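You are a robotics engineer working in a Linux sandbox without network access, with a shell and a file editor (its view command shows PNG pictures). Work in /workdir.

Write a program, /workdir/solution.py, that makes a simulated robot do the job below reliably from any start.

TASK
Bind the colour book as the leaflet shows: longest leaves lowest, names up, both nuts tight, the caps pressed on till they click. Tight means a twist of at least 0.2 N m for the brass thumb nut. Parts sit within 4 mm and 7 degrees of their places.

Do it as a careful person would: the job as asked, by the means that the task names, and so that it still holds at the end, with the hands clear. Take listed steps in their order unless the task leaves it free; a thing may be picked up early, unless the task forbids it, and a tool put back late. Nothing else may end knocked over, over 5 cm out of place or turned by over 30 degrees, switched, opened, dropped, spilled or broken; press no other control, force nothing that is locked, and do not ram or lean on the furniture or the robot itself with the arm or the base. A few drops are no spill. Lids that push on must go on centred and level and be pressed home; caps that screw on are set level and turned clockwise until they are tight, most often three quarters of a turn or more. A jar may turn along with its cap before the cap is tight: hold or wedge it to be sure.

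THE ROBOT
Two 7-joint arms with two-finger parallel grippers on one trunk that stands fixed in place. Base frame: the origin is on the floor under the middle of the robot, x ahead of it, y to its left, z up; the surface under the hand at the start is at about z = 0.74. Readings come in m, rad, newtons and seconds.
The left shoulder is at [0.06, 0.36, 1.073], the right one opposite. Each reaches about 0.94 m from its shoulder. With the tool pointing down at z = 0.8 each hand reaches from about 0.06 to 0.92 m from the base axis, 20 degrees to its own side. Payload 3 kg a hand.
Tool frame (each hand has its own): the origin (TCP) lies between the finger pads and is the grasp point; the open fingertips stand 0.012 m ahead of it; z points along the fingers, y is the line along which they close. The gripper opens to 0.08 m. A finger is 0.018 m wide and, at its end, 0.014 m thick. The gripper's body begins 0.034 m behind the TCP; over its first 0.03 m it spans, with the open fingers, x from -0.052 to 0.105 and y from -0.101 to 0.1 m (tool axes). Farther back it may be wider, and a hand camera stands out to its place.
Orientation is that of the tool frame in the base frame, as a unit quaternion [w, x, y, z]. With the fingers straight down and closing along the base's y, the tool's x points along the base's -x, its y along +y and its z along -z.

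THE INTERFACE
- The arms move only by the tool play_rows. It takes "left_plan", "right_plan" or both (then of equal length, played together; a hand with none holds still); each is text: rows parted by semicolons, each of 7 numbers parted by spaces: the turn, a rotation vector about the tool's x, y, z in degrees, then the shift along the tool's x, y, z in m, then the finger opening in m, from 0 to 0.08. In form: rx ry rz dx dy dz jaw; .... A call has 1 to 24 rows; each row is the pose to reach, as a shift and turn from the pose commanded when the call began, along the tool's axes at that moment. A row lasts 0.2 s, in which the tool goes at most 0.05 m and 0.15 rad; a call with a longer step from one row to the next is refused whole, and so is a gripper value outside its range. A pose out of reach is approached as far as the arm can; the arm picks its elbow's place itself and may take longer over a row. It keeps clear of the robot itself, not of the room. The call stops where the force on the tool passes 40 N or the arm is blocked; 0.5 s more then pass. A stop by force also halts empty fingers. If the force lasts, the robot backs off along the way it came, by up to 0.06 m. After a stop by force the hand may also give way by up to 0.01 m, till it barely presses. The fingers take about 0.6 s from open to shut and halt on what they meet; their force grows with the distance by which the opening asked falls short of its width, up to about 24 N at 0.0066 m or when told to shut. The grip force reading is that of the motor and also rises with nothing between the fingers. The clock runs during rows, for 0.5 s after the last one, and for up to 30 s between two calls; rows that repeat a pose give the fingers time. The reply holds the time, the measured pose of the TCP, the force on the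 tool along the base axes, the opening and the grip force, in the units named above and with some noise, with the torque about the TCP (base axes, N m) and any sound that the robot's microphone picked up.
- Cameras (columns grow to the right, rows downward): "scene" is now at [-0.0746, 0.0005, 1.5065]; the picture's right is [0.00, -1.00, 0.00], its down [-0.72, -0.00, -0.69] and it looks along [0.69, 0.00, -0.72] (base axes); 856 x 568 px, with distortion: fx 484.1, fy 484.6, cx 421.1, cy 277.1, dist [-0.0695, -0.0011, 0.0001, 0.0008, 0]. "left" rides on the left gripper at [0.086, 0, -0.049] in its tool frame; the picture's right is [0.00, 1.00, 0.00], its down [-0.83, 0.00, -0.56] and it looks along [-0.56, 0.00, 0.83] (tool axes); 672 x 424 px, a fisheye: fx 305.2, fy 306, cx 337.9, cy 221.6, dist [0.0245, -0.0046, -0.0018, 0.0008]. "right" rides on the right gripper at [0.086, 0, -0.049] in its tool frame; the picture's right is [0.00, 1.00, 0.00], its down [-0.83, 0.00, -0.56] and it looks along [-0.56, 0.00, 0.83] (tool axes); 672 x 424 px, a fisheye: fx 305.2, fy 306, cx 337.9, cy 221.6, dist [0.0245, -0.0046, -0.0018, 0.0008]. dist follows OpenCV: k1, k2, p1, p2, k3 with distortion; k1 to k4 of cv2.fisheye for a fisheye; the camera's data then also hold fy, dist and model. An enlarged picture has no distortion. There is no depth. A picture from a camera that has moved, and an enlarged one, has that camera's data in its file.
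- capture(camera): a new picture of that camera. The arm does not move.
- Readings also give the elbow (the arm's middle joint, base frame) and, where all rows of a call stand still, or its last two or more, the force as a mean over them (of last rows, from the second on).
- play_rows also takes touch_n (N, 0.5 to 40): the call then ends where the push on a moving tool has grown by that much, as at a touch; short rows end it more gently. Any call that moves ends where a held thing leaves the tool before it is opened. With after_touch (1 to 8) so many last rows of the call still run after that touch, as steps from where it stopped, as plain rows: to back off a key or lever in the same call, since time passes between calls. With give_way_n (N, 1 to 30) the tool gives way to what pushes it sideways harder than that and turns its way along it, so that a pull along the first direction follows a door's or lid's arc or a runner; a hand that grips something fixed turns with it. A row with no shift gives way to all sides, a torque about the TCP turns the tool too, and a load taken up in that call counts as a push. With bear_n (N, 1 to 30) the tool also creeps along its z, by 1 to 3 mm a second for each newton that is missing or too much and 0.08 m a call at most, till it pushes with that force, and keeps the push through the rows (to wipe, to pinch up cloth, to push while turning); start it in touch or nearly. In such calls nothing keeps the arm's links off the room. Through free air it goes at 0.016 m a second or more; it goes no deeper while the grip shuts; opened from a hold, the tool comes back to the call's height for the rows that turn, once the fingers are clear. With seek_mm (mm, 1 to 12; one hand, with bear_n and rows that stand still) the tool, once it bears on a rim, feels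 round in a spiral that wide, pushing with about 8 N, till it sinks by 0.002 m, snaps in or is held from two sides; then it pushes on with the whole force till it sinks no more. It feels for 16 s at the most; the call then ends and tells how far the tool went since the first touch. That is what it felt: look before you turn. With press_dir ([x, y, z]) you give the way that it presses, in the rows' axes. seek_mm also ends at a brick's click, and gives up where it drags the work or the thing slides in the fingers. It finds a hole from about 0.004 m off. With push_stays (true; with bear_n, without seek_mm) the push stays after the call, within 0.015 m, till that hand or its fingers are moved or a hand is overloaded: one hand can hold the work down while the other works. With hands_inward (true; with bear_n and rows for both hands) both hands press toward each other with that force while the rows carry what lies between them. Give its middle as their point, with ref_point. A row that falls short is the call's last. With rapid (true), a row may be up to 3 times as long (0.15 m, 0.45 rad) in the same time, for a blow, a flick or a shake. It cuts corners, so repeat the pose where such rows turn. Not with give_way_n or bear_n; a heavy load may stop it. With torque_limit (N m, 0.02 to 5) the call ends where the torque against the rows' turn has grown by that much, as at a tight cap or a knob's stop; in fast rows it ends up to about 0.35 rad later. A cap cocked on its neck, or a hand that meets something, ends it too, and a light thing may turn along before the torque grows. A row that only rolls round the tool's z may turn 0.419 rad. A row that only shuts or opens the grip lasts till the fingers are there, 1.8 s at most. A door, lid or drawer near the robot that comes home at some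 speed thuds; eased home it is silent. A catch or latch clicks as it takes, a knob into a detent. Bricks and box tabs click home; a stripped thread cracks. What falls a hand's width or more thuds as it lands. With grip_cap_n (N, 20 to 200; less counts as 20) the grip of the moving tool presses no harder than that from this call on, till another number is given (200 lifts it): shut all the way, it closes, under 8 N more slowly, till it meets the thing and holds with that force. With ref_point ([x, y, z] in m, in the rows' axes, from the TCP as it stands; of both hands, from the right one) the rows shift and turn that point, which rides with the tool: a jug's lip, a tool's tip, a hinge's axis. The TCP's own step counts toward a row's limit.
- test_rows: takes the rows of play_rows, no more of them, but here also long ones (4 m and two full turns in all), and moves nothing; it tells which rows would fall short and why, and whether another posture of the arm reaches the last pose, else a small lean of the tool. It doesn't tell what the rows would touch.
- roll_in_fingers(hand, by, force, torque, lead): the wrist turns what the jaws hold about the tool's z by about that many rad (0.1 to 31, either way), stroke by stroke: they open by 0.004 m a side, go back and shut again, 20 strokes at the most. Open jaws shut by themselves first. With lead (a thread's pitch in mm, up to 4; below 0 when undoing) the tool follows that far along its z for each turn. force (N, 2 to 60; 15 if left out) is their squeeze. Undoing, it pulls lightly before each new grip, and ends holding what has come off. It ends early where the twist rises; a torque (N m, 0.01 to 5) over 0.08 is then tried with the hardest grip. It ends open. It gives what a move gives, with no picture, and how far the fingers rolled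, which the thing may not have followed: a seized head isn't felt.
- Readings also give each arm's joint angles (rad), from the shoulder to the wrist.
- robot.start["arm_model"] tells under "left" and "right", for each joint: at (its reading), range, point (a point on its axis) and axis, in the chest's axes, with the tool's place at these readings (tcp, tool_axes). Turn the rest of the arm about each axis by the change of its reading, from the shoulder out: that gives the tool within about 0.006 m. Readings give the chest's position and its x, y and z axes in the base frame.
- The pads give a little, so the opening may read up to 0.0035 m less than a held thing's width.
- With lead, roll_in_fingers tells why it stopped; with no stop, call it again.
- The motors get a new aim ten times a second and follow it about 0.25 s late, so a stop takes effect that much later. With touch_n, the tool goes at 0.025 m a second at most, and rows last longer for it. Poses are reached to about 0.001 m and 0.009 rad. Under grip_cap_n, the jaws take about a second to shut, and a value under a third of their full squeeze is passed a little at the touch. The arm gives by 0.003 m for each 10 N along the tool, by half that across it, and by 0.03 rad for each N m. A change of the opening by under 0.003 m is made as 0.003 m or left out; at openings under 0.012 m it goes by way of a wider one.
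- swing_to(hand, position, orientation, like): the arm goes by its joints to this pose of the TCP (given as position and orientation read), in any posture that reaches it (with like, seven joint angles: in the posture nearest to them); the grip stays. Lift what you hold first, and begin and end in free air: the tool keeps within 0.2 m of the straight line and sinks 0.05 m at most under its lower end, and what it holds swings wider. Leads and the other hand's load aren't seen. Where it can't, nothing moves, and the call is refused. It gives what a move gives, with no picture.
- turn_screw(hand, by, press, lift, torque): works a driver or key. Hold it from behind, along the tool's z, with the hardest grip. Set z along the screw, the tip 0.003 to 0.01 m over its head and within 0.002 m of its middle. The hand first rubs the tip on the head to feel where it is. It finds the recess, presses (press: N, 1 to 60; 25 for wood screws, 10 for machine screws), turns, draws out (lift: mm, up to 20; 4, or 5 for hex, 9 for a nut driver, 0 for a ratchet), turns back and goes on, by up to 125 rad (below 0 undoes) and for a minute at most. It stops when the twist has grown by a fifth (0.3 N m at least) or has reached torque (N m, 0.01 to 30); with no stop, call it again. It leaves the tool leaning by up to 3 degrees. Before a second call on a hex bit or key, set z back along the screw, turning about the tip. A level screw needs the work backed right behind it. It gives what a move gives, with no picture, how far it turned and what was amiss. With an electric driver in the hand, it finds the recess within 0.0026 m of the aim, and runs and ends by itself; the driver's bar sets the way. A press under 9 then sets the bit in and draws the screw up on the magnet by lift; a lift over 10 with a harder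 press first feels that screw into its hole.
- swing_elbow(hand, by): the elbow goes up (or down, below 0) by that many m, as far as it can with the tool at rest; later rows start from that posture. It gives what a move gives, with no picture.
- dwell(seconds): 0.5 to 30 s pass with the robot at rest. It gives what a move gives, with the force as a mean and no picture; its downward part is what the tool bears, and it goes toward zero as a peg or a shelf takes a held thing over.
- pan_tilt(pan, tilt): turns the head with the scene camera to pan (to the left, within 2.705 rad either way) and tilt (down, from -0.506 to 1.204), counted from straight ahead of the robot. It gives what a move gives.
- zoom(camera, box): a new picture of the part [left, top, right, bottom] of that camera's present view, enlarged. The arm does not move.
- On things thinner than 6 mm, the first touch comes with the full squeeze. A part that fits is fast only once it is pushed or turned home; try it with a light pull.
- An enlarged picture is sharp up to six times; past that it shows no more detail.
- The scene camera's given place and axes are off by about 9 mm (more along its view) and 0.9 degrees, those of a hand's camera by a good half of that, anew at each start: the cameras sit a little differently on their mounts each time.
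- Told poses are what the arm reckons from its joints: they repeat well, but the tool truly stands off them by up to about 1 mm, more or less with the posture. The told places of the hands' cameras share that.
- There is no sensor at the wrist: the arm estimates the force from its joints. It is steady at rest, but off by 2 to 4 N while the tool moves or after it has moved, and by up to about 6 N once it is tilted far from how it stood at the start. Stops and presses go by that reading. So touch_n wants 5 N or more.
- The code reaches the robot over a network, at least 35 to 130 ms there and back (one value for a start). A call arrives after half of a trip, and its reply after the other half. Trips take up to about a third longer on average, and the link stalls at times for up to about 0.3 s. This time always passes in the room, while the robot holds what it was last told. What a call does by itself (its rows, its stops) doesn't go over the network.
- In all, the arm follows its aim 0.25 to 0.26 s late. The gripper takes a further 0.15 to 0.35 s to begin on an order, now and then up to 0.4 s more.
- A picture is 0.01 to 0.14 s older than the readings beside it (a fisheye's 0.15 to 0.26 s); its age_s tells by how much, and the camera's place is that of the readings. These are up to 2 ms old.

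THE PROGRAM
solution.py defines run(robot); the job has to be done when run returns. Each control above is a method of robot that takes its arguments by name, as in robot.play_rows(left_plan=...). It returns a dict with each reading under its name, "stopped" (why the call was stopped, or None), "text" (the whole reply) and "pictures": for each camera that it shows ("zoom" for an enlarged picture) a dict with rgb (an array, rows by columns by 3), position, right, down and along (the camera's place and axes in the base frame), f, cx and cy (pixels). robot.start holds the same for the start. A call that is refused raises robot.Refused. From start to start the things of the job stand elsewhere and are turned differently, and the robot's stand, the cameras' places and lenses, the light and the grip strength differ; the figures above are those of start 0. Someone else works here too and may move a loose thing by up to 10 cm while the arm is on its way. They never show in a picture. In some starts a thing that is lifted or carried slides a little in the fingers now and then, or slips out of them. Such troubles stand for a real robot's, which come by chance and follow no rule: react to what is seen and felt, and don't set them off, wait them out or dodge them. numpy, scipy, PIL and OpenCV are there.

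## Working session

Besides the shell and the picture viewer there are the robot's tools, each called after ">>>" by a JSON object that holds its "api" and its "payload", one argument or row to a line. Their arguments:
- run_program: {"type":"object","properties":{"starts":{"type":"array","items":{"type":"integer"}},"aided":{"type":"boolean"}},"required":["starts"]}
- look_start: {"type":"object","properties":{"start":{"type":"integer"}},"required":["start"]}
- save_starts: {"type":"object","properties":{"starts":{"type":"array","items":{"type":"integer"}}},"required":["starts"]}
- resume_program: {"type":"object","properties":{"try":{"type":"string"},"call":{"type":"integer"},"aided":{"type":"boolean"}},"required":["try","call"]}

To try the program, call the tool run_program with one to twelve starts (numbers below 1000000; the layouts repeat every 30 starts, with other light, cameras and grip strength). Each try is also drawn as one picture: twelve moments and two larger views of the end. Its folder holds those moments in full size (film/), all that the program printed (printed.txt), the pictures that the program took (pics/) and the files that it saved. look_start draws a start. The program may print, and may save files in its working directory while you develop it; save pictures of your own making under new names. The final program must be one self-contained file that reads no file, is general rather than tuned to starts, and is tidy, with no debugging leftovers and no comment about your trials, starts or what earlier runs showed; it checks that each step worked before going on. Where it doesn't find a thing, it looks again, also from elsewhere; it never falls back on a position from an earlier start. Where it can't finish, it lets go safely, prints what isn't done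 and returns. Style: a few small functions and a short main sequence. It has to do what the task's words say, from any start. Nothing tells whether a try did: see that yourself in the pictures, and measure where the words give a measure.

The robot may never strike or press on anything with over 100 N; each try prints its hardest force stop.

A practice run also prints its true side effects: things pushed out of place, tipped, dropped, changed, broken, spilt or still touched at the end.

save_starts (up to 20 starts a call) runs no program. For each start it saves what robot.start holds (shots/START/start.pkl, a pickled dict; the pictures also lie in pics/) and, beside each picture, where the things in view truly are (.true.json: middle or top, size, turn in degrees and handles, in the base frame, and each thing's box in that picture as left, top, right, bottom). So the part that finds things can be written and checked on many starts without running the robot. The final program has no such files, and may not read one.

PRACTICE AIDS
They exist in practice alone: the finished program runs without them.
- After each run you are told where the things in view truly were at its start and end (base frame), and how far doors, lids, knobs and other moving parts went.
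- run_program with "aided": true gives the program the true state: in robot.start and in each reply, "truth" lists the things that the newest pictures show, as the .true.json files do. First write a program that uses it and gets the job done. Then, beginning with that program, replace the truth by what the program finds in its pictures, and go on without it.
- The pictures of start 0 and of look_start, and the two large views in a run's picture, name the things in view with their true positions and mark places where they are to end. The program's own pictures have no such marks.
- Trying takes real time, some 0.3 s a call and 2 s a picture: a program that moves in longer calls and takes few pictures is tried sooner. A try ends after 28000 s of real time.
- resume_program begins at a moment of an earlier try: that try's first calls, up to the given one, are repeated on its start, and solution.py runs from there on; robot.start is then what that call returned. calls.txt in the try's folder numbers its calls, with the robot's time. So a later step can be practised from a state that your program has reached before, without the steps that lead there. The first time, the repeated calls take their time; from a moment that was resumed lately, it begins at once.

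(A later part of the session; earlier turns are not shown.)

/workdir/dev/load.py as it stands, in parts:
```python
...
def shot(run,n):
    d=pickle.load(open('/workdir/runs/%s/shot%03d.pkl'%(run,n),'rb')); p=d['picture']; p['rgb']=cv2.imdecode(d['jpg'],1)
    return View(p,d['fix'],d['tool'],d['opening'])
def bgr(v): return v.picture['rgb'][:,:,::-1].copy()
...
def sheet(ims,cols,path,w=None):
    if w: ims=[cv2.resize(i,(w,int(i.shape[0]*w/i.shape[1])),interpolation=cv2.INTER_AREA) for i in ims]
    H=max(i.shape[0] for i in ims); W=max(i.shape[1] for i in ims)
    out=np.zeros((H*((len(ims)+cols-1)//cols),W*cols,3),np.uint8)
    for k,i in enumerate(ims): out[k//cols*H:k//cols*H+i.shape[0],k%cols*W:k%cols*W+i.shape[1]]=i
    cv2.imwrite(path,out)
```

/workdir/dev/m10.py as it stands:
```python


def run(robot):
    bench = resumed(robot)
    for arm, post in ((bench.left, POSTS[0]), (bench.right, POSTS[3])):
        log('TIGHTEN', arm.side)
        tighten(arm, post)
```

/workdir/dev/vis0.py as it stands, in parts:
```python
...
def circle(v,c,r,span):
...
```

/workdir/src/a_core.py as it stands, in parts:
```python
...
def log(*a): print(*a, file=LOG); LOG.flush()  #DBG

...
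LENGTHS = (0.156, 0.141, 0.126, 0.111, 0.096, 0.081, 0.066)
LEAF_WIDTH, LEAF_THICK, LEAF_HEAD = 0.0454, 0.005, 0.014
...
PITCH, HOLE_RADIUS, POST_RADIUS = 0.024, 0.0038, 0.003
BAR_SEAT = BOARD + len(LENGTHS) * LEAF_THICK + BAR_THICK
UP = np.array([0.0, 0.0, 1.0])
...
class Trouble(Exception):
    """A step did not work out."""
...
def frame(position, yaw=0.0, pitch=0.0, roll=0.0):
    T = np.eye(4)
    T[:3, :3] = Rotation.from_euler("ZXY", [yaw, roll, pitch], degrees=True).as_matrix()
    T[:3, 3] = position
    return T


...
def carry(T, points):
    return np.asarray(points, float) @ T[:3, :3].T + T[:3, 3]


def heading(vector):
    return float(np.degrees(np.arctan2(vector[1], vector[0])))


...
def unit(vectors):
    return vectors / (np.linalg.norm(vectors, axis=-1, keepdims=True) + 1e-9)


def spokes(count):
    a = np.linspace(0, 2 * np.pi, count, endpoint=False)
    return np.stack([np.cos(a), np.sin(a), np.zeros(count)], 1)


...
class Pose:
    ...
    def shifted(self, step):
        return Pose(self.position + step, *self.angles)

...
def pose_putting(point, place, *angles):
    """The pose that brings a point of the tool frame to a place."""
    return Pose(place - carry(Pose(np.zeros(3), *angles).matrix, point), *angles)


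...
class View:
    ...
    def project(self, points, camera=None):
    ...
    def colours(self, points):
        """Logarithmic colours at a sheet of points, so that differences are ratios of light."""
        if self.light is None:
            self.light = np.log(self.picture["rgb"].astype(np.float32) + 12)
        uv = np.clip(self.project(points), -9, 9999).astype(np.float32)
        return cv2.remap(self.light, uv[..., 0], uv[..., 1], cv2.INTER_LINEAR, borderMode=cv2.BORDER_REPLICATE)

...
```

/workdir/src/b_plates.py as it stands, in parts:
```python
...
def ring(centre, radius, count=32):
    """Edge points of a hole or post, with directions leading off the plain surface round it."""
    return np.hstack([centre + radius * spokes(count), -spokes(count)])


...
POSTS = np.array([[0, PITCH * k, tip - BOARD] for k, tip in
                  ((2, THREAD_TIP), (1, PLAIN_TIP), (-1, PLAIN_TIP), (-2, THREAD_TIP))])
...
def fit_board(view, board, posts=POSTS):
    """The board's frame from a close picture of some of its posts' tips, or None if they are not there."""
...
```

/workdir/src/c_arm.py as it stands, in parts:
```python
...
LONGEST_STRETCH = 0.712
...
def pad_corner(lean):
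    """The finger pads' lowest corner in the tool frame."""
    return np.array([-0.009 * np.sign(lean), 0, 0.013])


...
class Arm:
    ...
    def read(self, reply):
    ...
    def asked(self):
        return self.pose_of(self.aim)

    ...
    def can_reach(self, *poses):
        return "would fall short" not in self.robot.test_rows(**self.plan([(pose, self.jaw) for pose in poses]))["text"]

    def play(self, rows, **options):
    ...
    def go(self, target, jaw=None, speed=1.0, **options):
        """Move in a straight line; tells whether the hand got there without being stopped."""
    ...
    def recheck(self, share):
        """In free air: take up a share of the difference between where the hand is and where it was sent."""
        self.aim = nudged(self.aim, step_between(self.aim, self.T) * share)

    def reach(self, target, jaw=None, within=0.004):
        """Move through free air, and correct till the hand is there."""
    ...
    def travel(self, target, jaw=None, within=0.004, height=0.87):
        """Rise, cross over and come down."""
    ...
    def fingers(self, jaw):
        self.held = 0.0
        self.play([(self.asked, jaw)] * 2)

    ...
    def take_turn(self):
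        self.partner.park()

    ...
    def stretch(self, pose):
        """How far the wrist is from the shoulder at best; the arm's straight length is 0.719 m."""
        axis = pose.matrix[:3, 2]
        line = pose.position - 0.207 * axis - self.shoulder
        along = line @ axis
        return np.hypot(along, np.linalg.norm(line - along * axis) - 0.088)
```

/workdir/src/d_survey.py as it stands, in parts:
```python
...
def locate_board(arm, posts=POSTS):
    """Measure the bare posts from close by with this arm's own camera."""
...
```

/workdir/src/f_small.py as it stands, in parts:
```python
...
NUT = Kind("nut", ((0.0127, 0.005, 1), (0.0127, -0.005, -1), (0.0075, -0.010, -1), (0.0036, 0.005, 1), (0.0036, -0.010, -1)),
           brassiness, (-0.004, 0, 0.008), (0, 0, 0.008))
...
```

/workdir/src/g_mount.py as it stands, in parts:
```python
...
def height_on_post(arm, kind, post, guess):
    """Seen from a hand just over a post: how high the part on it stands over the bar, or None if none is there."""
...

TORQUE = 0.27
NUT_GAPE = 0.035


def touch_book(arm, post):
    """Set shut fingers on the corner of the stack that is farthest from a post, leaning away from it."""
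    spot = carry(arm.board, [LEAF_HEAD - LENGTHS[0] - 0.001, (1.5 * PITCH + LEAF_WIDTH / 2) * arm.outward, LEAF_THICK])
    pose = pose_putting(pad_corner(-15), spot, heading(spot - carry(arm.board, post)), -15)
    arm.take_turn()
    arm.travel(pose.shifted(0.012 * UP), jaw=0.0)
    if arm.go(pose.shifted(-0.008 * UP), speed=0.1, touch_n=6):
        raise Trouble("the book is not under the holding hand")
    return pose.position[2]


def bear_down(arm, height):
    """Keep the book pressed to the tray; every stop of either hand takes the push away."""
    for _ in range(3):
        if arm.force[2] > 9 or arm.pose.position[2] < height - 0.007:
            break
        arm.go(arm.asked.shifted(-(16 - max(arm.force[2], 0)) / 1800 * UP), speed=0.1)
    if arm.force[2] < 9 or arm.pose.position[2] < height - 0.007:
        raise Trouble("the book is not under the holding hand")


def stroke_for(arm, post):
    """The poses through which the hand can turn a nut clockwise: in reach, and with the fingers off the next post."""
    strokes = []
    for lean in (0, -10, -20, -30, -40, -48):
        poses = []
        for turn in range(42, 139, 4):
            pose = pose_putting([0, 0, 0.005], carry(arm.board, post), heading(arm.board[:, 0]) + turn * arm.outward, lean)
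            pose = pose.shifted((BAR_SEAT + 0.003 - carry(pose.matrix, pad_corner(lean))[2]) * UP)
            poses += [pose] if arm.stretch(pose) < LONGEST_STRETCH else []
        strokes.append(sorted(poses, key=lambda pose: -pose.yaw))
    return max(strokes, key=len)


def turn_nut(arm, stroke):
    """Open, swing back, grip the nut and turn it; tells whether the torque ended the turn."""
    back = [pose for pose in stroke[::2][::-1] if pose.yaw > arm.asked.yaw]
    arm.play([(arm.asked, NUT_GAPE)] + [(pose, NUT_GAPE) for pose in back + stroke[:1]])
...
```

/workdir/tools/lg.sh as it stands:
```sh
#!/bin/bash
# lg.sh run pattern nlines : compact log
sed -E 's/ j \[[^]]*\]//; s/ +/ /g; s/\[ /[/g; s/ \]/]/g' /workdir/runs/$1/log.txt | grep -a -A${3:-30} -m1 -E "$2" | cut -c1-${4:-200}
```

```bash
cd /workdir
python3 - <<'E'
p='src/g_mount.py'; s=open(p).read()
old=s[s.index('TORQUE = '):]
new='''NUT_GAPE = 0.035
HOLDING = 18.0


def touch_book(arm, post):
    """Set shut fingers on the corner of the stack that is farthest from a post, leaning away from it."""
    spot = carry(arm.board, [LEAF_HEAD - LENGTHS[0] + 0.001, (1.5 * PITCH + 0.02) * arm.outward, LEAF_THICK])
    pose = pose_putting(pad_corner(-15), spot, heading(spot - carry(arm.board, post)), -15)
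    arm.take_turn()
    arm.travel(pose.shifted(0.012 * UP), jaw=0.0)
    if arm.go(pose.shifted(-0.007 * UP), speed=0.1, touch_n=6):
        raise Trouble("the book is not under the holding hand")


def bear_down(arm, slack):
    """Press the book to the tray with no push sideways, which would drag its leaves."""
    inward = unit((arm.shoulder - arm.pose.position) * [1, 1, 0])
    for _ in range(4):
        missing = HOLDING * UP - arm.force
        if np.linalg.norm(missing) < slack:
            return
        arm.go(arm.asked.shifted((0.4 * missing[2] * inward - missing) / 2200), speed=0.1)
    if arm.force[2] < HOLDING / 2:
        raise Trouble("the book is not under the holding hand")


def stroke_for(arm, post):
    """The poses through which the hand can turn a nut clockwise: in reach, and with the fingers off the next post."""
    strokes = []
    for lean in (0, -10, -20, -30, -40, -48):
        poses = []
        for turn in range(42, 139, 8):
            pose = pose_putting([0, 0, 0.005], carry(arm.board, post), heading(arm.board[:, 0]) + turn * arm.outward, lean)
            pose = pose.shifted((BAR_SEAT + 0.003 - carry(pose.matrix, pad_corner(lean))[2]) * UP)
            poses += [pose] if arm.stretch(pose) < LONGEST_STRETCH else []
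        strokes.append(sorted(poses, key=lambda pose: -pose.yaw))
    return max(strokes, key=len)


def turn_nut(arm, stroke, widths):
    """Swing back, grip the nut and turn it bit by bit; tells whether it is so tight that the pads ride up its lobes."""
    back = [pose for pose in stroke[::-1] if pose.yaw > arm.asked.yaw]
    arm.play([(pose, NUT_GAPE) for pose in [arm.asked] + back])
    arm.recheck(0.4)
    arm.play([(stroke[0], NUT_GAPE), (stroke[0], 0.0)])
    for k in range(1, len(stroke), 2):
        arm.play([(pose, 0.0) for pose in stroke[k:k + 2]])
        widths.append(arm.width)
        log('X', k * 8 + 8, arm.width, arm.moment[2], ((arm.pose.position - arm.asked.position) * 1e3).round(1), arm.partner.force)  #DBG
        if arm.stopped or arm.width < 2 * NUT.radius - 0.004:
            raise Trouble("a nut does not turn as it should")
        if arm.width > min(widths) + 0.0005:
            return True
    return False


def tighten(arm, post):
    """Screw a nut down stroke by stroke, while the other hand holds the book, till it turns no further."""
    arm.take_turn()
    locate_board(arm, POSTS[1:3])
    touch_book(arm.partner, post)
    bear_down(arm.partner, 2.5)
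    stroke = stroke_for(arm, post)
    middle = stroke[len(stroke) // 2]
    arm.travel(middle.shifted(0.025 * UP), jaw=NUT_GAPE, within=0.0015)
    stroke = [pose for pose in stroke if arm.can_reach(middle, pose)]
    log('stroke', stroke[0].angles, stroke[-1].angles, len(stroke))  #DBG
    spare = 0 if len(stroke) == 13 else max(len(stroke) - 7, 0)
    stroke = stroke[spare // 2:][:len(stroke) - spare]
    height_on_post(arm, NUT, post, 0.004)
    if not arm.go(middle, speed=0.2, touch_n=8):
        raise Trouble("the fingers do not get round a nut")
    widths = []
    for _ in range(60):
        bear_down(arm.partner, 7)
        if turn_nut(arm, stroke, widths):
            break
        pull = (arm.pose.position - arm.asked.position) * [1, 1, 0]
        stroke = [pose.shifted(0.5 * (pull - np.clip(pull, -0.001, 0.001))) for pose in stroke]
    arm.fingers(NUT_GAPE)
    arm.reach(arm.asked.shifted(0.025 * UP))
    height_on_post(arm, NUT, post, 0.002)
    arm.partner.recheck(1.0)
    arm.partner.go(arm.partner.asked.shifted(0.04 * UP))
    arm.take_turn()
'''
s=s.replace(old,new); open(p,'w').write(s)
E
cat > tools/tq.sh <<'E'
#!/bin/bash
# tq.sh RUN : compact view of the tightening
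L=/workdir/runs/$1/log.txt
grep -a -E 'TIGHTEN|^stroke|on post|SHORT|^X|fit_board' $L | sed -n '/TIGHTEN/,$p' | python3 -c "
import sys,re,numpy as np
rows=[]
def flush():
    global rows
    if rows:
        a=np.array(rows); st=np.where(a[:,0]==a[0,0])[0]
        print(' n',len(a),'strokes',len(st),'widths',(a[:6,1]*1e3).round(1),(a[-4:,1]*1e3).round(1),'m mean %.2f sd %.2f last'%(a[:-3,2].mean(),a[:-3,2].std()),a[-4:,2])
        print(' pull first',a[:6,3:5].mean(0).round(1),'mid',a[len(a)//2:len(a)//2+6,3:5].mean(0).round(1),'last',a[-1,3:5],'hold',a[0,6:],a[len(a)//2,6:],a[-1,6:])
    rows=[]
for l in sys.stdin:
    if l.startswith('X'): rows.append([float(v) for v in re.sub('[][X]',' ',l).split()]); continue
    flush(); print(re.sub(' +',' ',l.strip())[:170])
flush()"
E
tools/res.sh 018_start4 dev/m10.py
```

```text
(no output)
```

>>> {"api": "resume_program", "payload": {
  "try": "031_start4",
  "call": 433
}}

```text
start 4: the program ran to its end; ended at 1418 s after 507 calls; force stops 0; side effects: none; picture: runs/039_start4/film.png
truly, at the start (base frame, m): clay shade leaf middle [0.796, 0.272, 0.759], turned -90.0 degrees; sage shade leaf middle [0.653, 0.272, 0.759], turned -90.0 degrees; pine shade leaf middle [0.781, 0.198, 0.759], turned -90.0 degrees; mist shade leaf middle [0.638, 0.198, 0.759], turned -90.0 degrees; peach shade leaf middle [0.819, 0.124, 0.759], turned -90.0 degrees; brick shade leaf middle [0.675, 0.124, 0.759], turned -90.0 degrees; moss shade leaf middle [0.804, 0.05, 0.759], turned -90.0 degrees; amber shade leaf middle [0.661, 0.05, 0.759], turned -90.0 degrees; willow shade leaf middle [0.819, -0.21, 0.759], turned -90.0 degrees; ivy shade leaf middle [0.675, -0.21, 0.759], turned -90.0 degrees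; rust shade leaf middle [0.781, -0.284, 0.759], turned -90.0 degrees; shell shade leaf middle [0.638, -0.284, 0.759], turned -90.0 degrees; fern shade leaf middle [0.796, -0.358, 0.759], turned -90.0 degrees; apricot shade leaf middle [0.653, -0.358, 0.759], turned -90.0 degrees; clamp bar middle [0.588, -0.08, 0.76], turned -90.0 degrees; brass thumb nut middle [0.78, -0.435, 0.756], turned 30.0 degrees
truly, at the end (base frame, m): clay shade leaf middle [0.733, -0.116, 0.773], turned -90.0 degrees; sage shade leaf middle [0.749, -0.045, 0.783], turned -90.0 degrees; pine shade leaf middle [0.718, -0.045, 0.763], turned -90.0 degrees; mist shade leaf middle [0.763, -0.045, 0.793], turned -89.0 degrees; peach shade leaf middle [0.755, -0.116, 0.788], turned -90.0 degrees; brick shade leaf middle [0.725, -0.116, 0.768], turned -91.0 degrees; moss shade leaf middle [0.741, -0.046, 0.778], turned -89.0 degrees; amber shade leaf middle [0.74, -0.116, 0.778], turned -90.0 degrees; willow shade leaf middle [0.756, -0.045, 0.788], turned -89.0 degrees; ivy shade leaf middle [0.726, -0.045, 0.768], turned -90.0 degrees; rust shade leaf middle [0.718, -0.116, 0.763], turned -90.0 degrees; shell shade leaf middle [0.763, -0.117, 0.793], turned -89.0 degrees; fern shade leaf middle [0.733, -0.045, 0.773], turned -90.0 degrees; apricot shade leaf middle [0.748, -0.117, 0.783], turned -90.0 degrees; clamp bar middle [0.782, -0.08, 0.799], turned -90.0 degrees; brass thumb nut middle [0.782, -0.128, 0.81], turned 104.0 degrees
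```

```bash
cd /workdir; R=$(ls runs | tail -1); echo $R; tools/tq.sh $R; tools/lg.sh $R 'touch_n.: 6' 5 150
```

```text
039_start4
TIGHTEN left
fit_board [ 0.7815 -0.0808 0.7611] -0.05 96 0.99
stroke [137.9458 -30. 0. ] [ 81.9458 -30. 0. ] 8
on post [0.0083 0.002 6.1895]
 n 146 strokes 49 widths [26.5 26.5 26.5 26.2 26.2 26.2] [24.6 24.6 24.6 25.4] m mean 0.17 sd 0.09 last [0.36 0.53 0.55 0.41]
 pull first [-0.4 -0.3] mid [-0.5 -0.5] last [ 0.2 -0.3] hold [-1.  -0.3 18.8] [-1.5 -0.7 19.8] [-0.6 -0.6 19. ]
on post [ 0.2085 0.0501 -0.546 ]
TIGHTEN right
fit_board [ 0.7819 -0.0791 0.7614] -0.13 96 0.98
stroke [-42.128 0. 0. ] [-138.128 0. 0. ] 13
on post [-0.8694 -0.0226 7.095 ]
 n 146 strokes 25 widths [26.7 26.7 26.7 26.7 26.7 26.7] [24.6 24.6 25.1 26.5] m mean 0.08 sd 0.08 last [0.37 0.49 0.42 0.3 ]
 pull first [ 0.3 -0.2] mid [ 0.2 -0.5] last [-0.1 -0.1] hold [ 0.3 -0.5 16.8] [-0.4 -0.3 16.8] [-0.4 -0.5 16.7]
on post [-0.8602 -0.2699 0.4291]
SHORT ['left hand out of reach, approached as far as the arm can: row 3 (row 3: the arm would meet the other arm; short by 0.036 m and 0.0 rad)']
 r 8 err [-0.3 0.1 7.7] 0.1 -0.1 at [0.645 -0.1328 0.7823] -143 -15 0.1 f [-0.7 -1. 1.1] w 0.0 728.3 {'touch_n': 6} stopped in row 5 (right hand): the
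 r 5 err [2.3 1. 7.3] 0.1 -0.6 at [0.6441 -0.1334 0.7819] -143 -16 0.5 f [2. 1.6 12.8] w 0.0 729.9 
 r 4 err [2.3 0.6 9.4] 0.1 -0.7 at [0.6441 -0.1334 0.7817] -143 -16 0.6 f [-1.4 0.2 16.9] w 0.0 731.3 
 l 15 err [-0.6 -0.4 0.3] -0.2 0.2 at [0.7802 -0.0308 0.8703] 106 -30 -0.2 f [-1.3 0.6 0.7] w 0.0351 734.9 
 l 4 err [-0.7 0.1 0.5] 0.1 -0.1 at [0.7801 -0.0303 0.8468] 106 -30 -0.1 f [-2.1 -0.8 2.4] w 0.0351 736.3 
stroke [137.9458 -30. 0.] [81.9458 -30. 0.] 8
```

```bash
cd /workdir
tail -2 runs/039_start4/calls.txt; cat dev/load.py; cat > dev/t15.py <<'E'
exec(open('/workdir/dev/load.py').read())
ims=[]
for n in (30,36,48,66,72,84):
    v=shot('031_start4',n)
    for b in (frame([.7813,-.081,.7614],-.11),):
        r=fit_board(v,b,POSTS[2][None]); print(n, r is not None and r[:3,3])
        im=bgr(v)
        if r is not None:
            for p in v.project(carry(r,POSTS[2]+0.003*spokes(24)-0.0013*UP)): cv2.circle(im,tuple(int(x) for x in p),1,(0,0,255),-1)
        c=v.project(carry(b,POSTS[2])).astype(int); x0=max(c[0]-110,0); y0=max(c[1]-110,0)
        ims.append(cv2.resize(im[y0:y0+220,x0:x0+220],(420,420)))
sheet(ims,3,'/tmp/s.png',420)
E
python3 dev/t15.py
```

```text
939 1414.1 s play_rows
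940 1418.1 s play_rows
import glob,os,json,sys
_src=''.join(open(f).read() for f in sorted(glob.glob('/workdir/src/*.py')))
_src=_src.replace("LOG = open('log.txt', 'a')","LOG = sys.stdout")
exec(compile(_src,'sol','exec'))
def pic(path):
    d=json.load(open(path.replace('.png','.json'))); d['rgb']=cv2.imread(path)[:,:,::-1].copy(); return d
import pickle
def shot(run,n):
    d=pickle.load(open('/workdir/runs/%s/shot%03d.pkl'%(run,n),'rb')); p=d['picture']; p['rgb']=cv2.imdecode(d['jpg'],1)
    return View(p,d['fix'],d['tool'],d['opening'])
def bgr(v): return v.picture['rgb'][:,:,::-1].copy()
def dots(im,v,pts,col=(0,0,255),s=1):
    for u in v.project(pts).reshape(-1,2)*s+(s-1)/2:
        if np.all(np.abs(u)<5000): cv2.circle(im,(int(round(u[0]*16)),int(round(u[1]*16))),16,col,-1,cv2.LINE_AA,4)
    return im
def sheet(ims,cols,path,w=None):
    if w: ims=[cv2.resize(i,(w,int(i.shape[0]*w/i.shape[1])),interpolation=cv2.INTER_AREA) for i in ims]
    H=max(i.shape[0] for i in ims); W=max(i.shape[1] for i in ims)
    out=np.zeros((H*((len(ims)+cols-1)//cols),W*cols,3),np.uint8)
    for k,i in enumerate(ims): out[k//cols*H:k//cols*H+i.shape[0],k%cols*W:k%cols*W+i.shape[1]]=i
    cv2.imwrite(path,out)
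contrast 0.91
fit_board [ 0.7814 -0.0795  0.7614] -0.11 48 1.0
30 [ 0.7814 -0.0795  0.7614]
contrast 0.92
fit_board [ 0.7815 -0.0795  0.7614] -0.11 48 1.0
36 [ 0.7815 -0.0795  0.7614]
contrast 0.89
fit_board [ 0.7813 -0.081   0.7614] -0.11 48 0.98
48 [ 0.7813 -0.081   0.7614]
contrast 0.89
fit_board [ 0.7811 -0.0811  0.7614] -0.11 48 0.98
66 [ 0.7811 -0.0811  0.7614]
contrast 0.92
fit_board [ 0.7809 -0.0813  0.7614] -0.11 48 1.0
72 [ 0.7809 -0.0813  0.7614]
contrast 0.88
fit_board [ 0.7814 -0.0812  0.7614] -0.11 48 1.0
84 [ 0.7814 -0.0812  0.7614]
```

View /tmp/s.png

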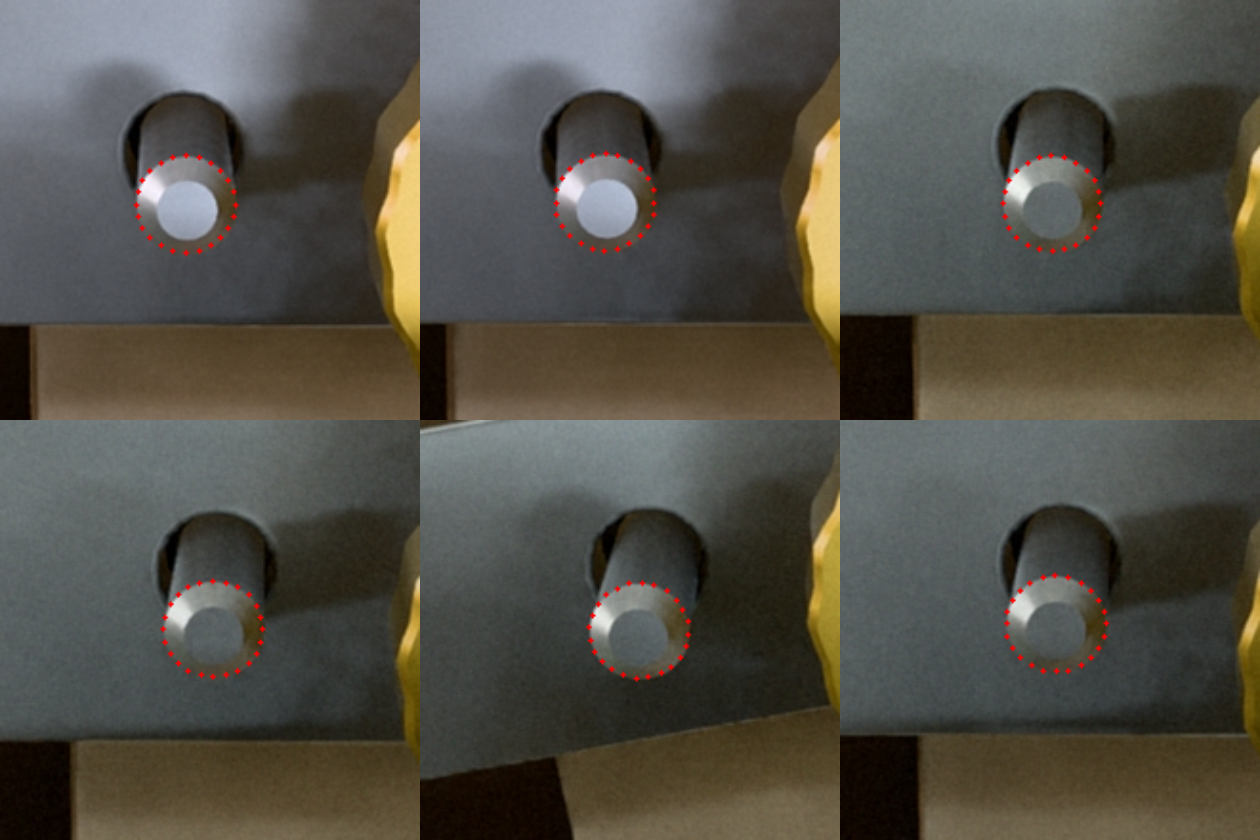

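```bash
cd /workdir; cat > dev/t15.py <<'E'
exec(open('/workdir/dev/load.py').read())
import io, time
def log(*a): pass
def variant(view, board, posts, step, sat, n):
    about = frame(posts.mean(0))
    edges = np.vstack([ring(post - drop * UP, radius, 24) for post in posts - about[:3, 3]
                       for drop, radius in ((0.0013, POST_RADIUS), (0, POST_RADIUS - 0.00115))])
    T=board@about
    ticks = np.arange(-0.008, 0.008 + step / 2, step)
    shifts = np.array([(x, y, 0) for x in ticks for y in ticks])
    inner, outer = (view.colours(carry(T, shifts[:, None] + edges[:, :3] + k * n * edges[:, 3:])) for k in (-1, 1))
    c = np.tanh(np.linalg.norm(inner - outer, axis=2) / sat).mean(1).reshape(len(ticks),-1)
    P=(shifts@T[:3,:3].T+board[:3,3]).reshape(len(ticks),-1,3)
    return c,P
truth={}
for step,sat,n in ((.0004,.25,.0004),(.0004,.1,.0004),(.0003,.25,.0003),(.0003,.1,.0003),(.0002,.1,.0002),(.0002,.06,.0002),(.0003,.1,.0002)):
    out=[]
    for k in (30,36,42,48,54,60,66,72,78,84):
        v=shot('031_start4',k); t=np.array([.7814,-.0795 if k in (30,36,42,60) else -.0811,.7614]); m=[]
        rng=np.random.default_rng(k)
        for _ in range(8):
            b=frame(t+[*rng.uniform(-.002,.002,2),0],-.11)
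            c,P=variant(v,b,POSTS[2][None],step,sat,n); d=np.linalg.norm(P-t,axis=2)
            m.append(c[d<.001].max()-c[d>.002].max())
        out.append(min(m))
    print(step,sat,n,np.round(out,2))
E
python3 dev/t15.py
```

```text
0.0004 0.25 0.0004 [ 0.07  0.07  0.14  0.03  0.01  0.08 -0.01  0.05  0.01 -0.  ]
0.0004 0.1 0.0004 [ 0.02  0.03  0.02  0.01  0.    0.02  0.    0.02 -0.01  0.01]
0.0003 0.25 0.0003 [0.11 0.13 0.2  0.08 0.07 0.14 0.06 0.1  0.07 0.06]
0.0003 0.1 0.0003 [0.05 0.06 0.06 0.04 0.04 0.06 0.03 0.04 0.02 0.04]
0.0002 0.1 0.0002 [0.11 0.12 0.14 0.07 0.08 0.1  0.06 0.09 0.07 0.07]
0.0002 0.06 0.0002 [0.06 0.05 0.04 0.03 0.03 0.06 0.03 0.04 0.03 0.03]
0.0003 0.1 0.0002 [0.09 0.12 0.13 0.05 0.06 0.1  0.06 0.08 0.07 0.07]
```

```bash
cd /workdir; ls; ls src dev tools; wc -l src/*.py
```

```text
__pycache__
dev
pics
runs
shots
solution.py
src
start0
tools
dev:
base0.py
e1.py
e2.py
e3.py
fixes020.pkl
load.py
m1.py
m10.py
m11.py
m2.py
m3.py
m4.py
m5.py
m6.py
m7.py
m8.py
m9.py
t1.py
t10.py
t11.py
t12.py
t13.py
t14.py
t15.py
t2.py
t3.py
t4.py
t5.py
t6.py
t7.py
t8.py
t9.py
vis0.py

src:
a_core.py
b_plates.py
c_arm.py
d_survey.py
e_stack.py
f_small.py
g_mount.py
h_bench.py

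tools:
brief.sh
build.sh
lg.sh
mont.py
res.sh
shots.py
tq.sh
  187 src/a_core.py
  245 src/b_plates.py
  229 src/c_arm.py
  135 src/d_survey.py
  134 src/e_stack.py
  211 src/f_small.py
  293 src/g_mount.py
   21 src/h_bench.py
 1455 total
```

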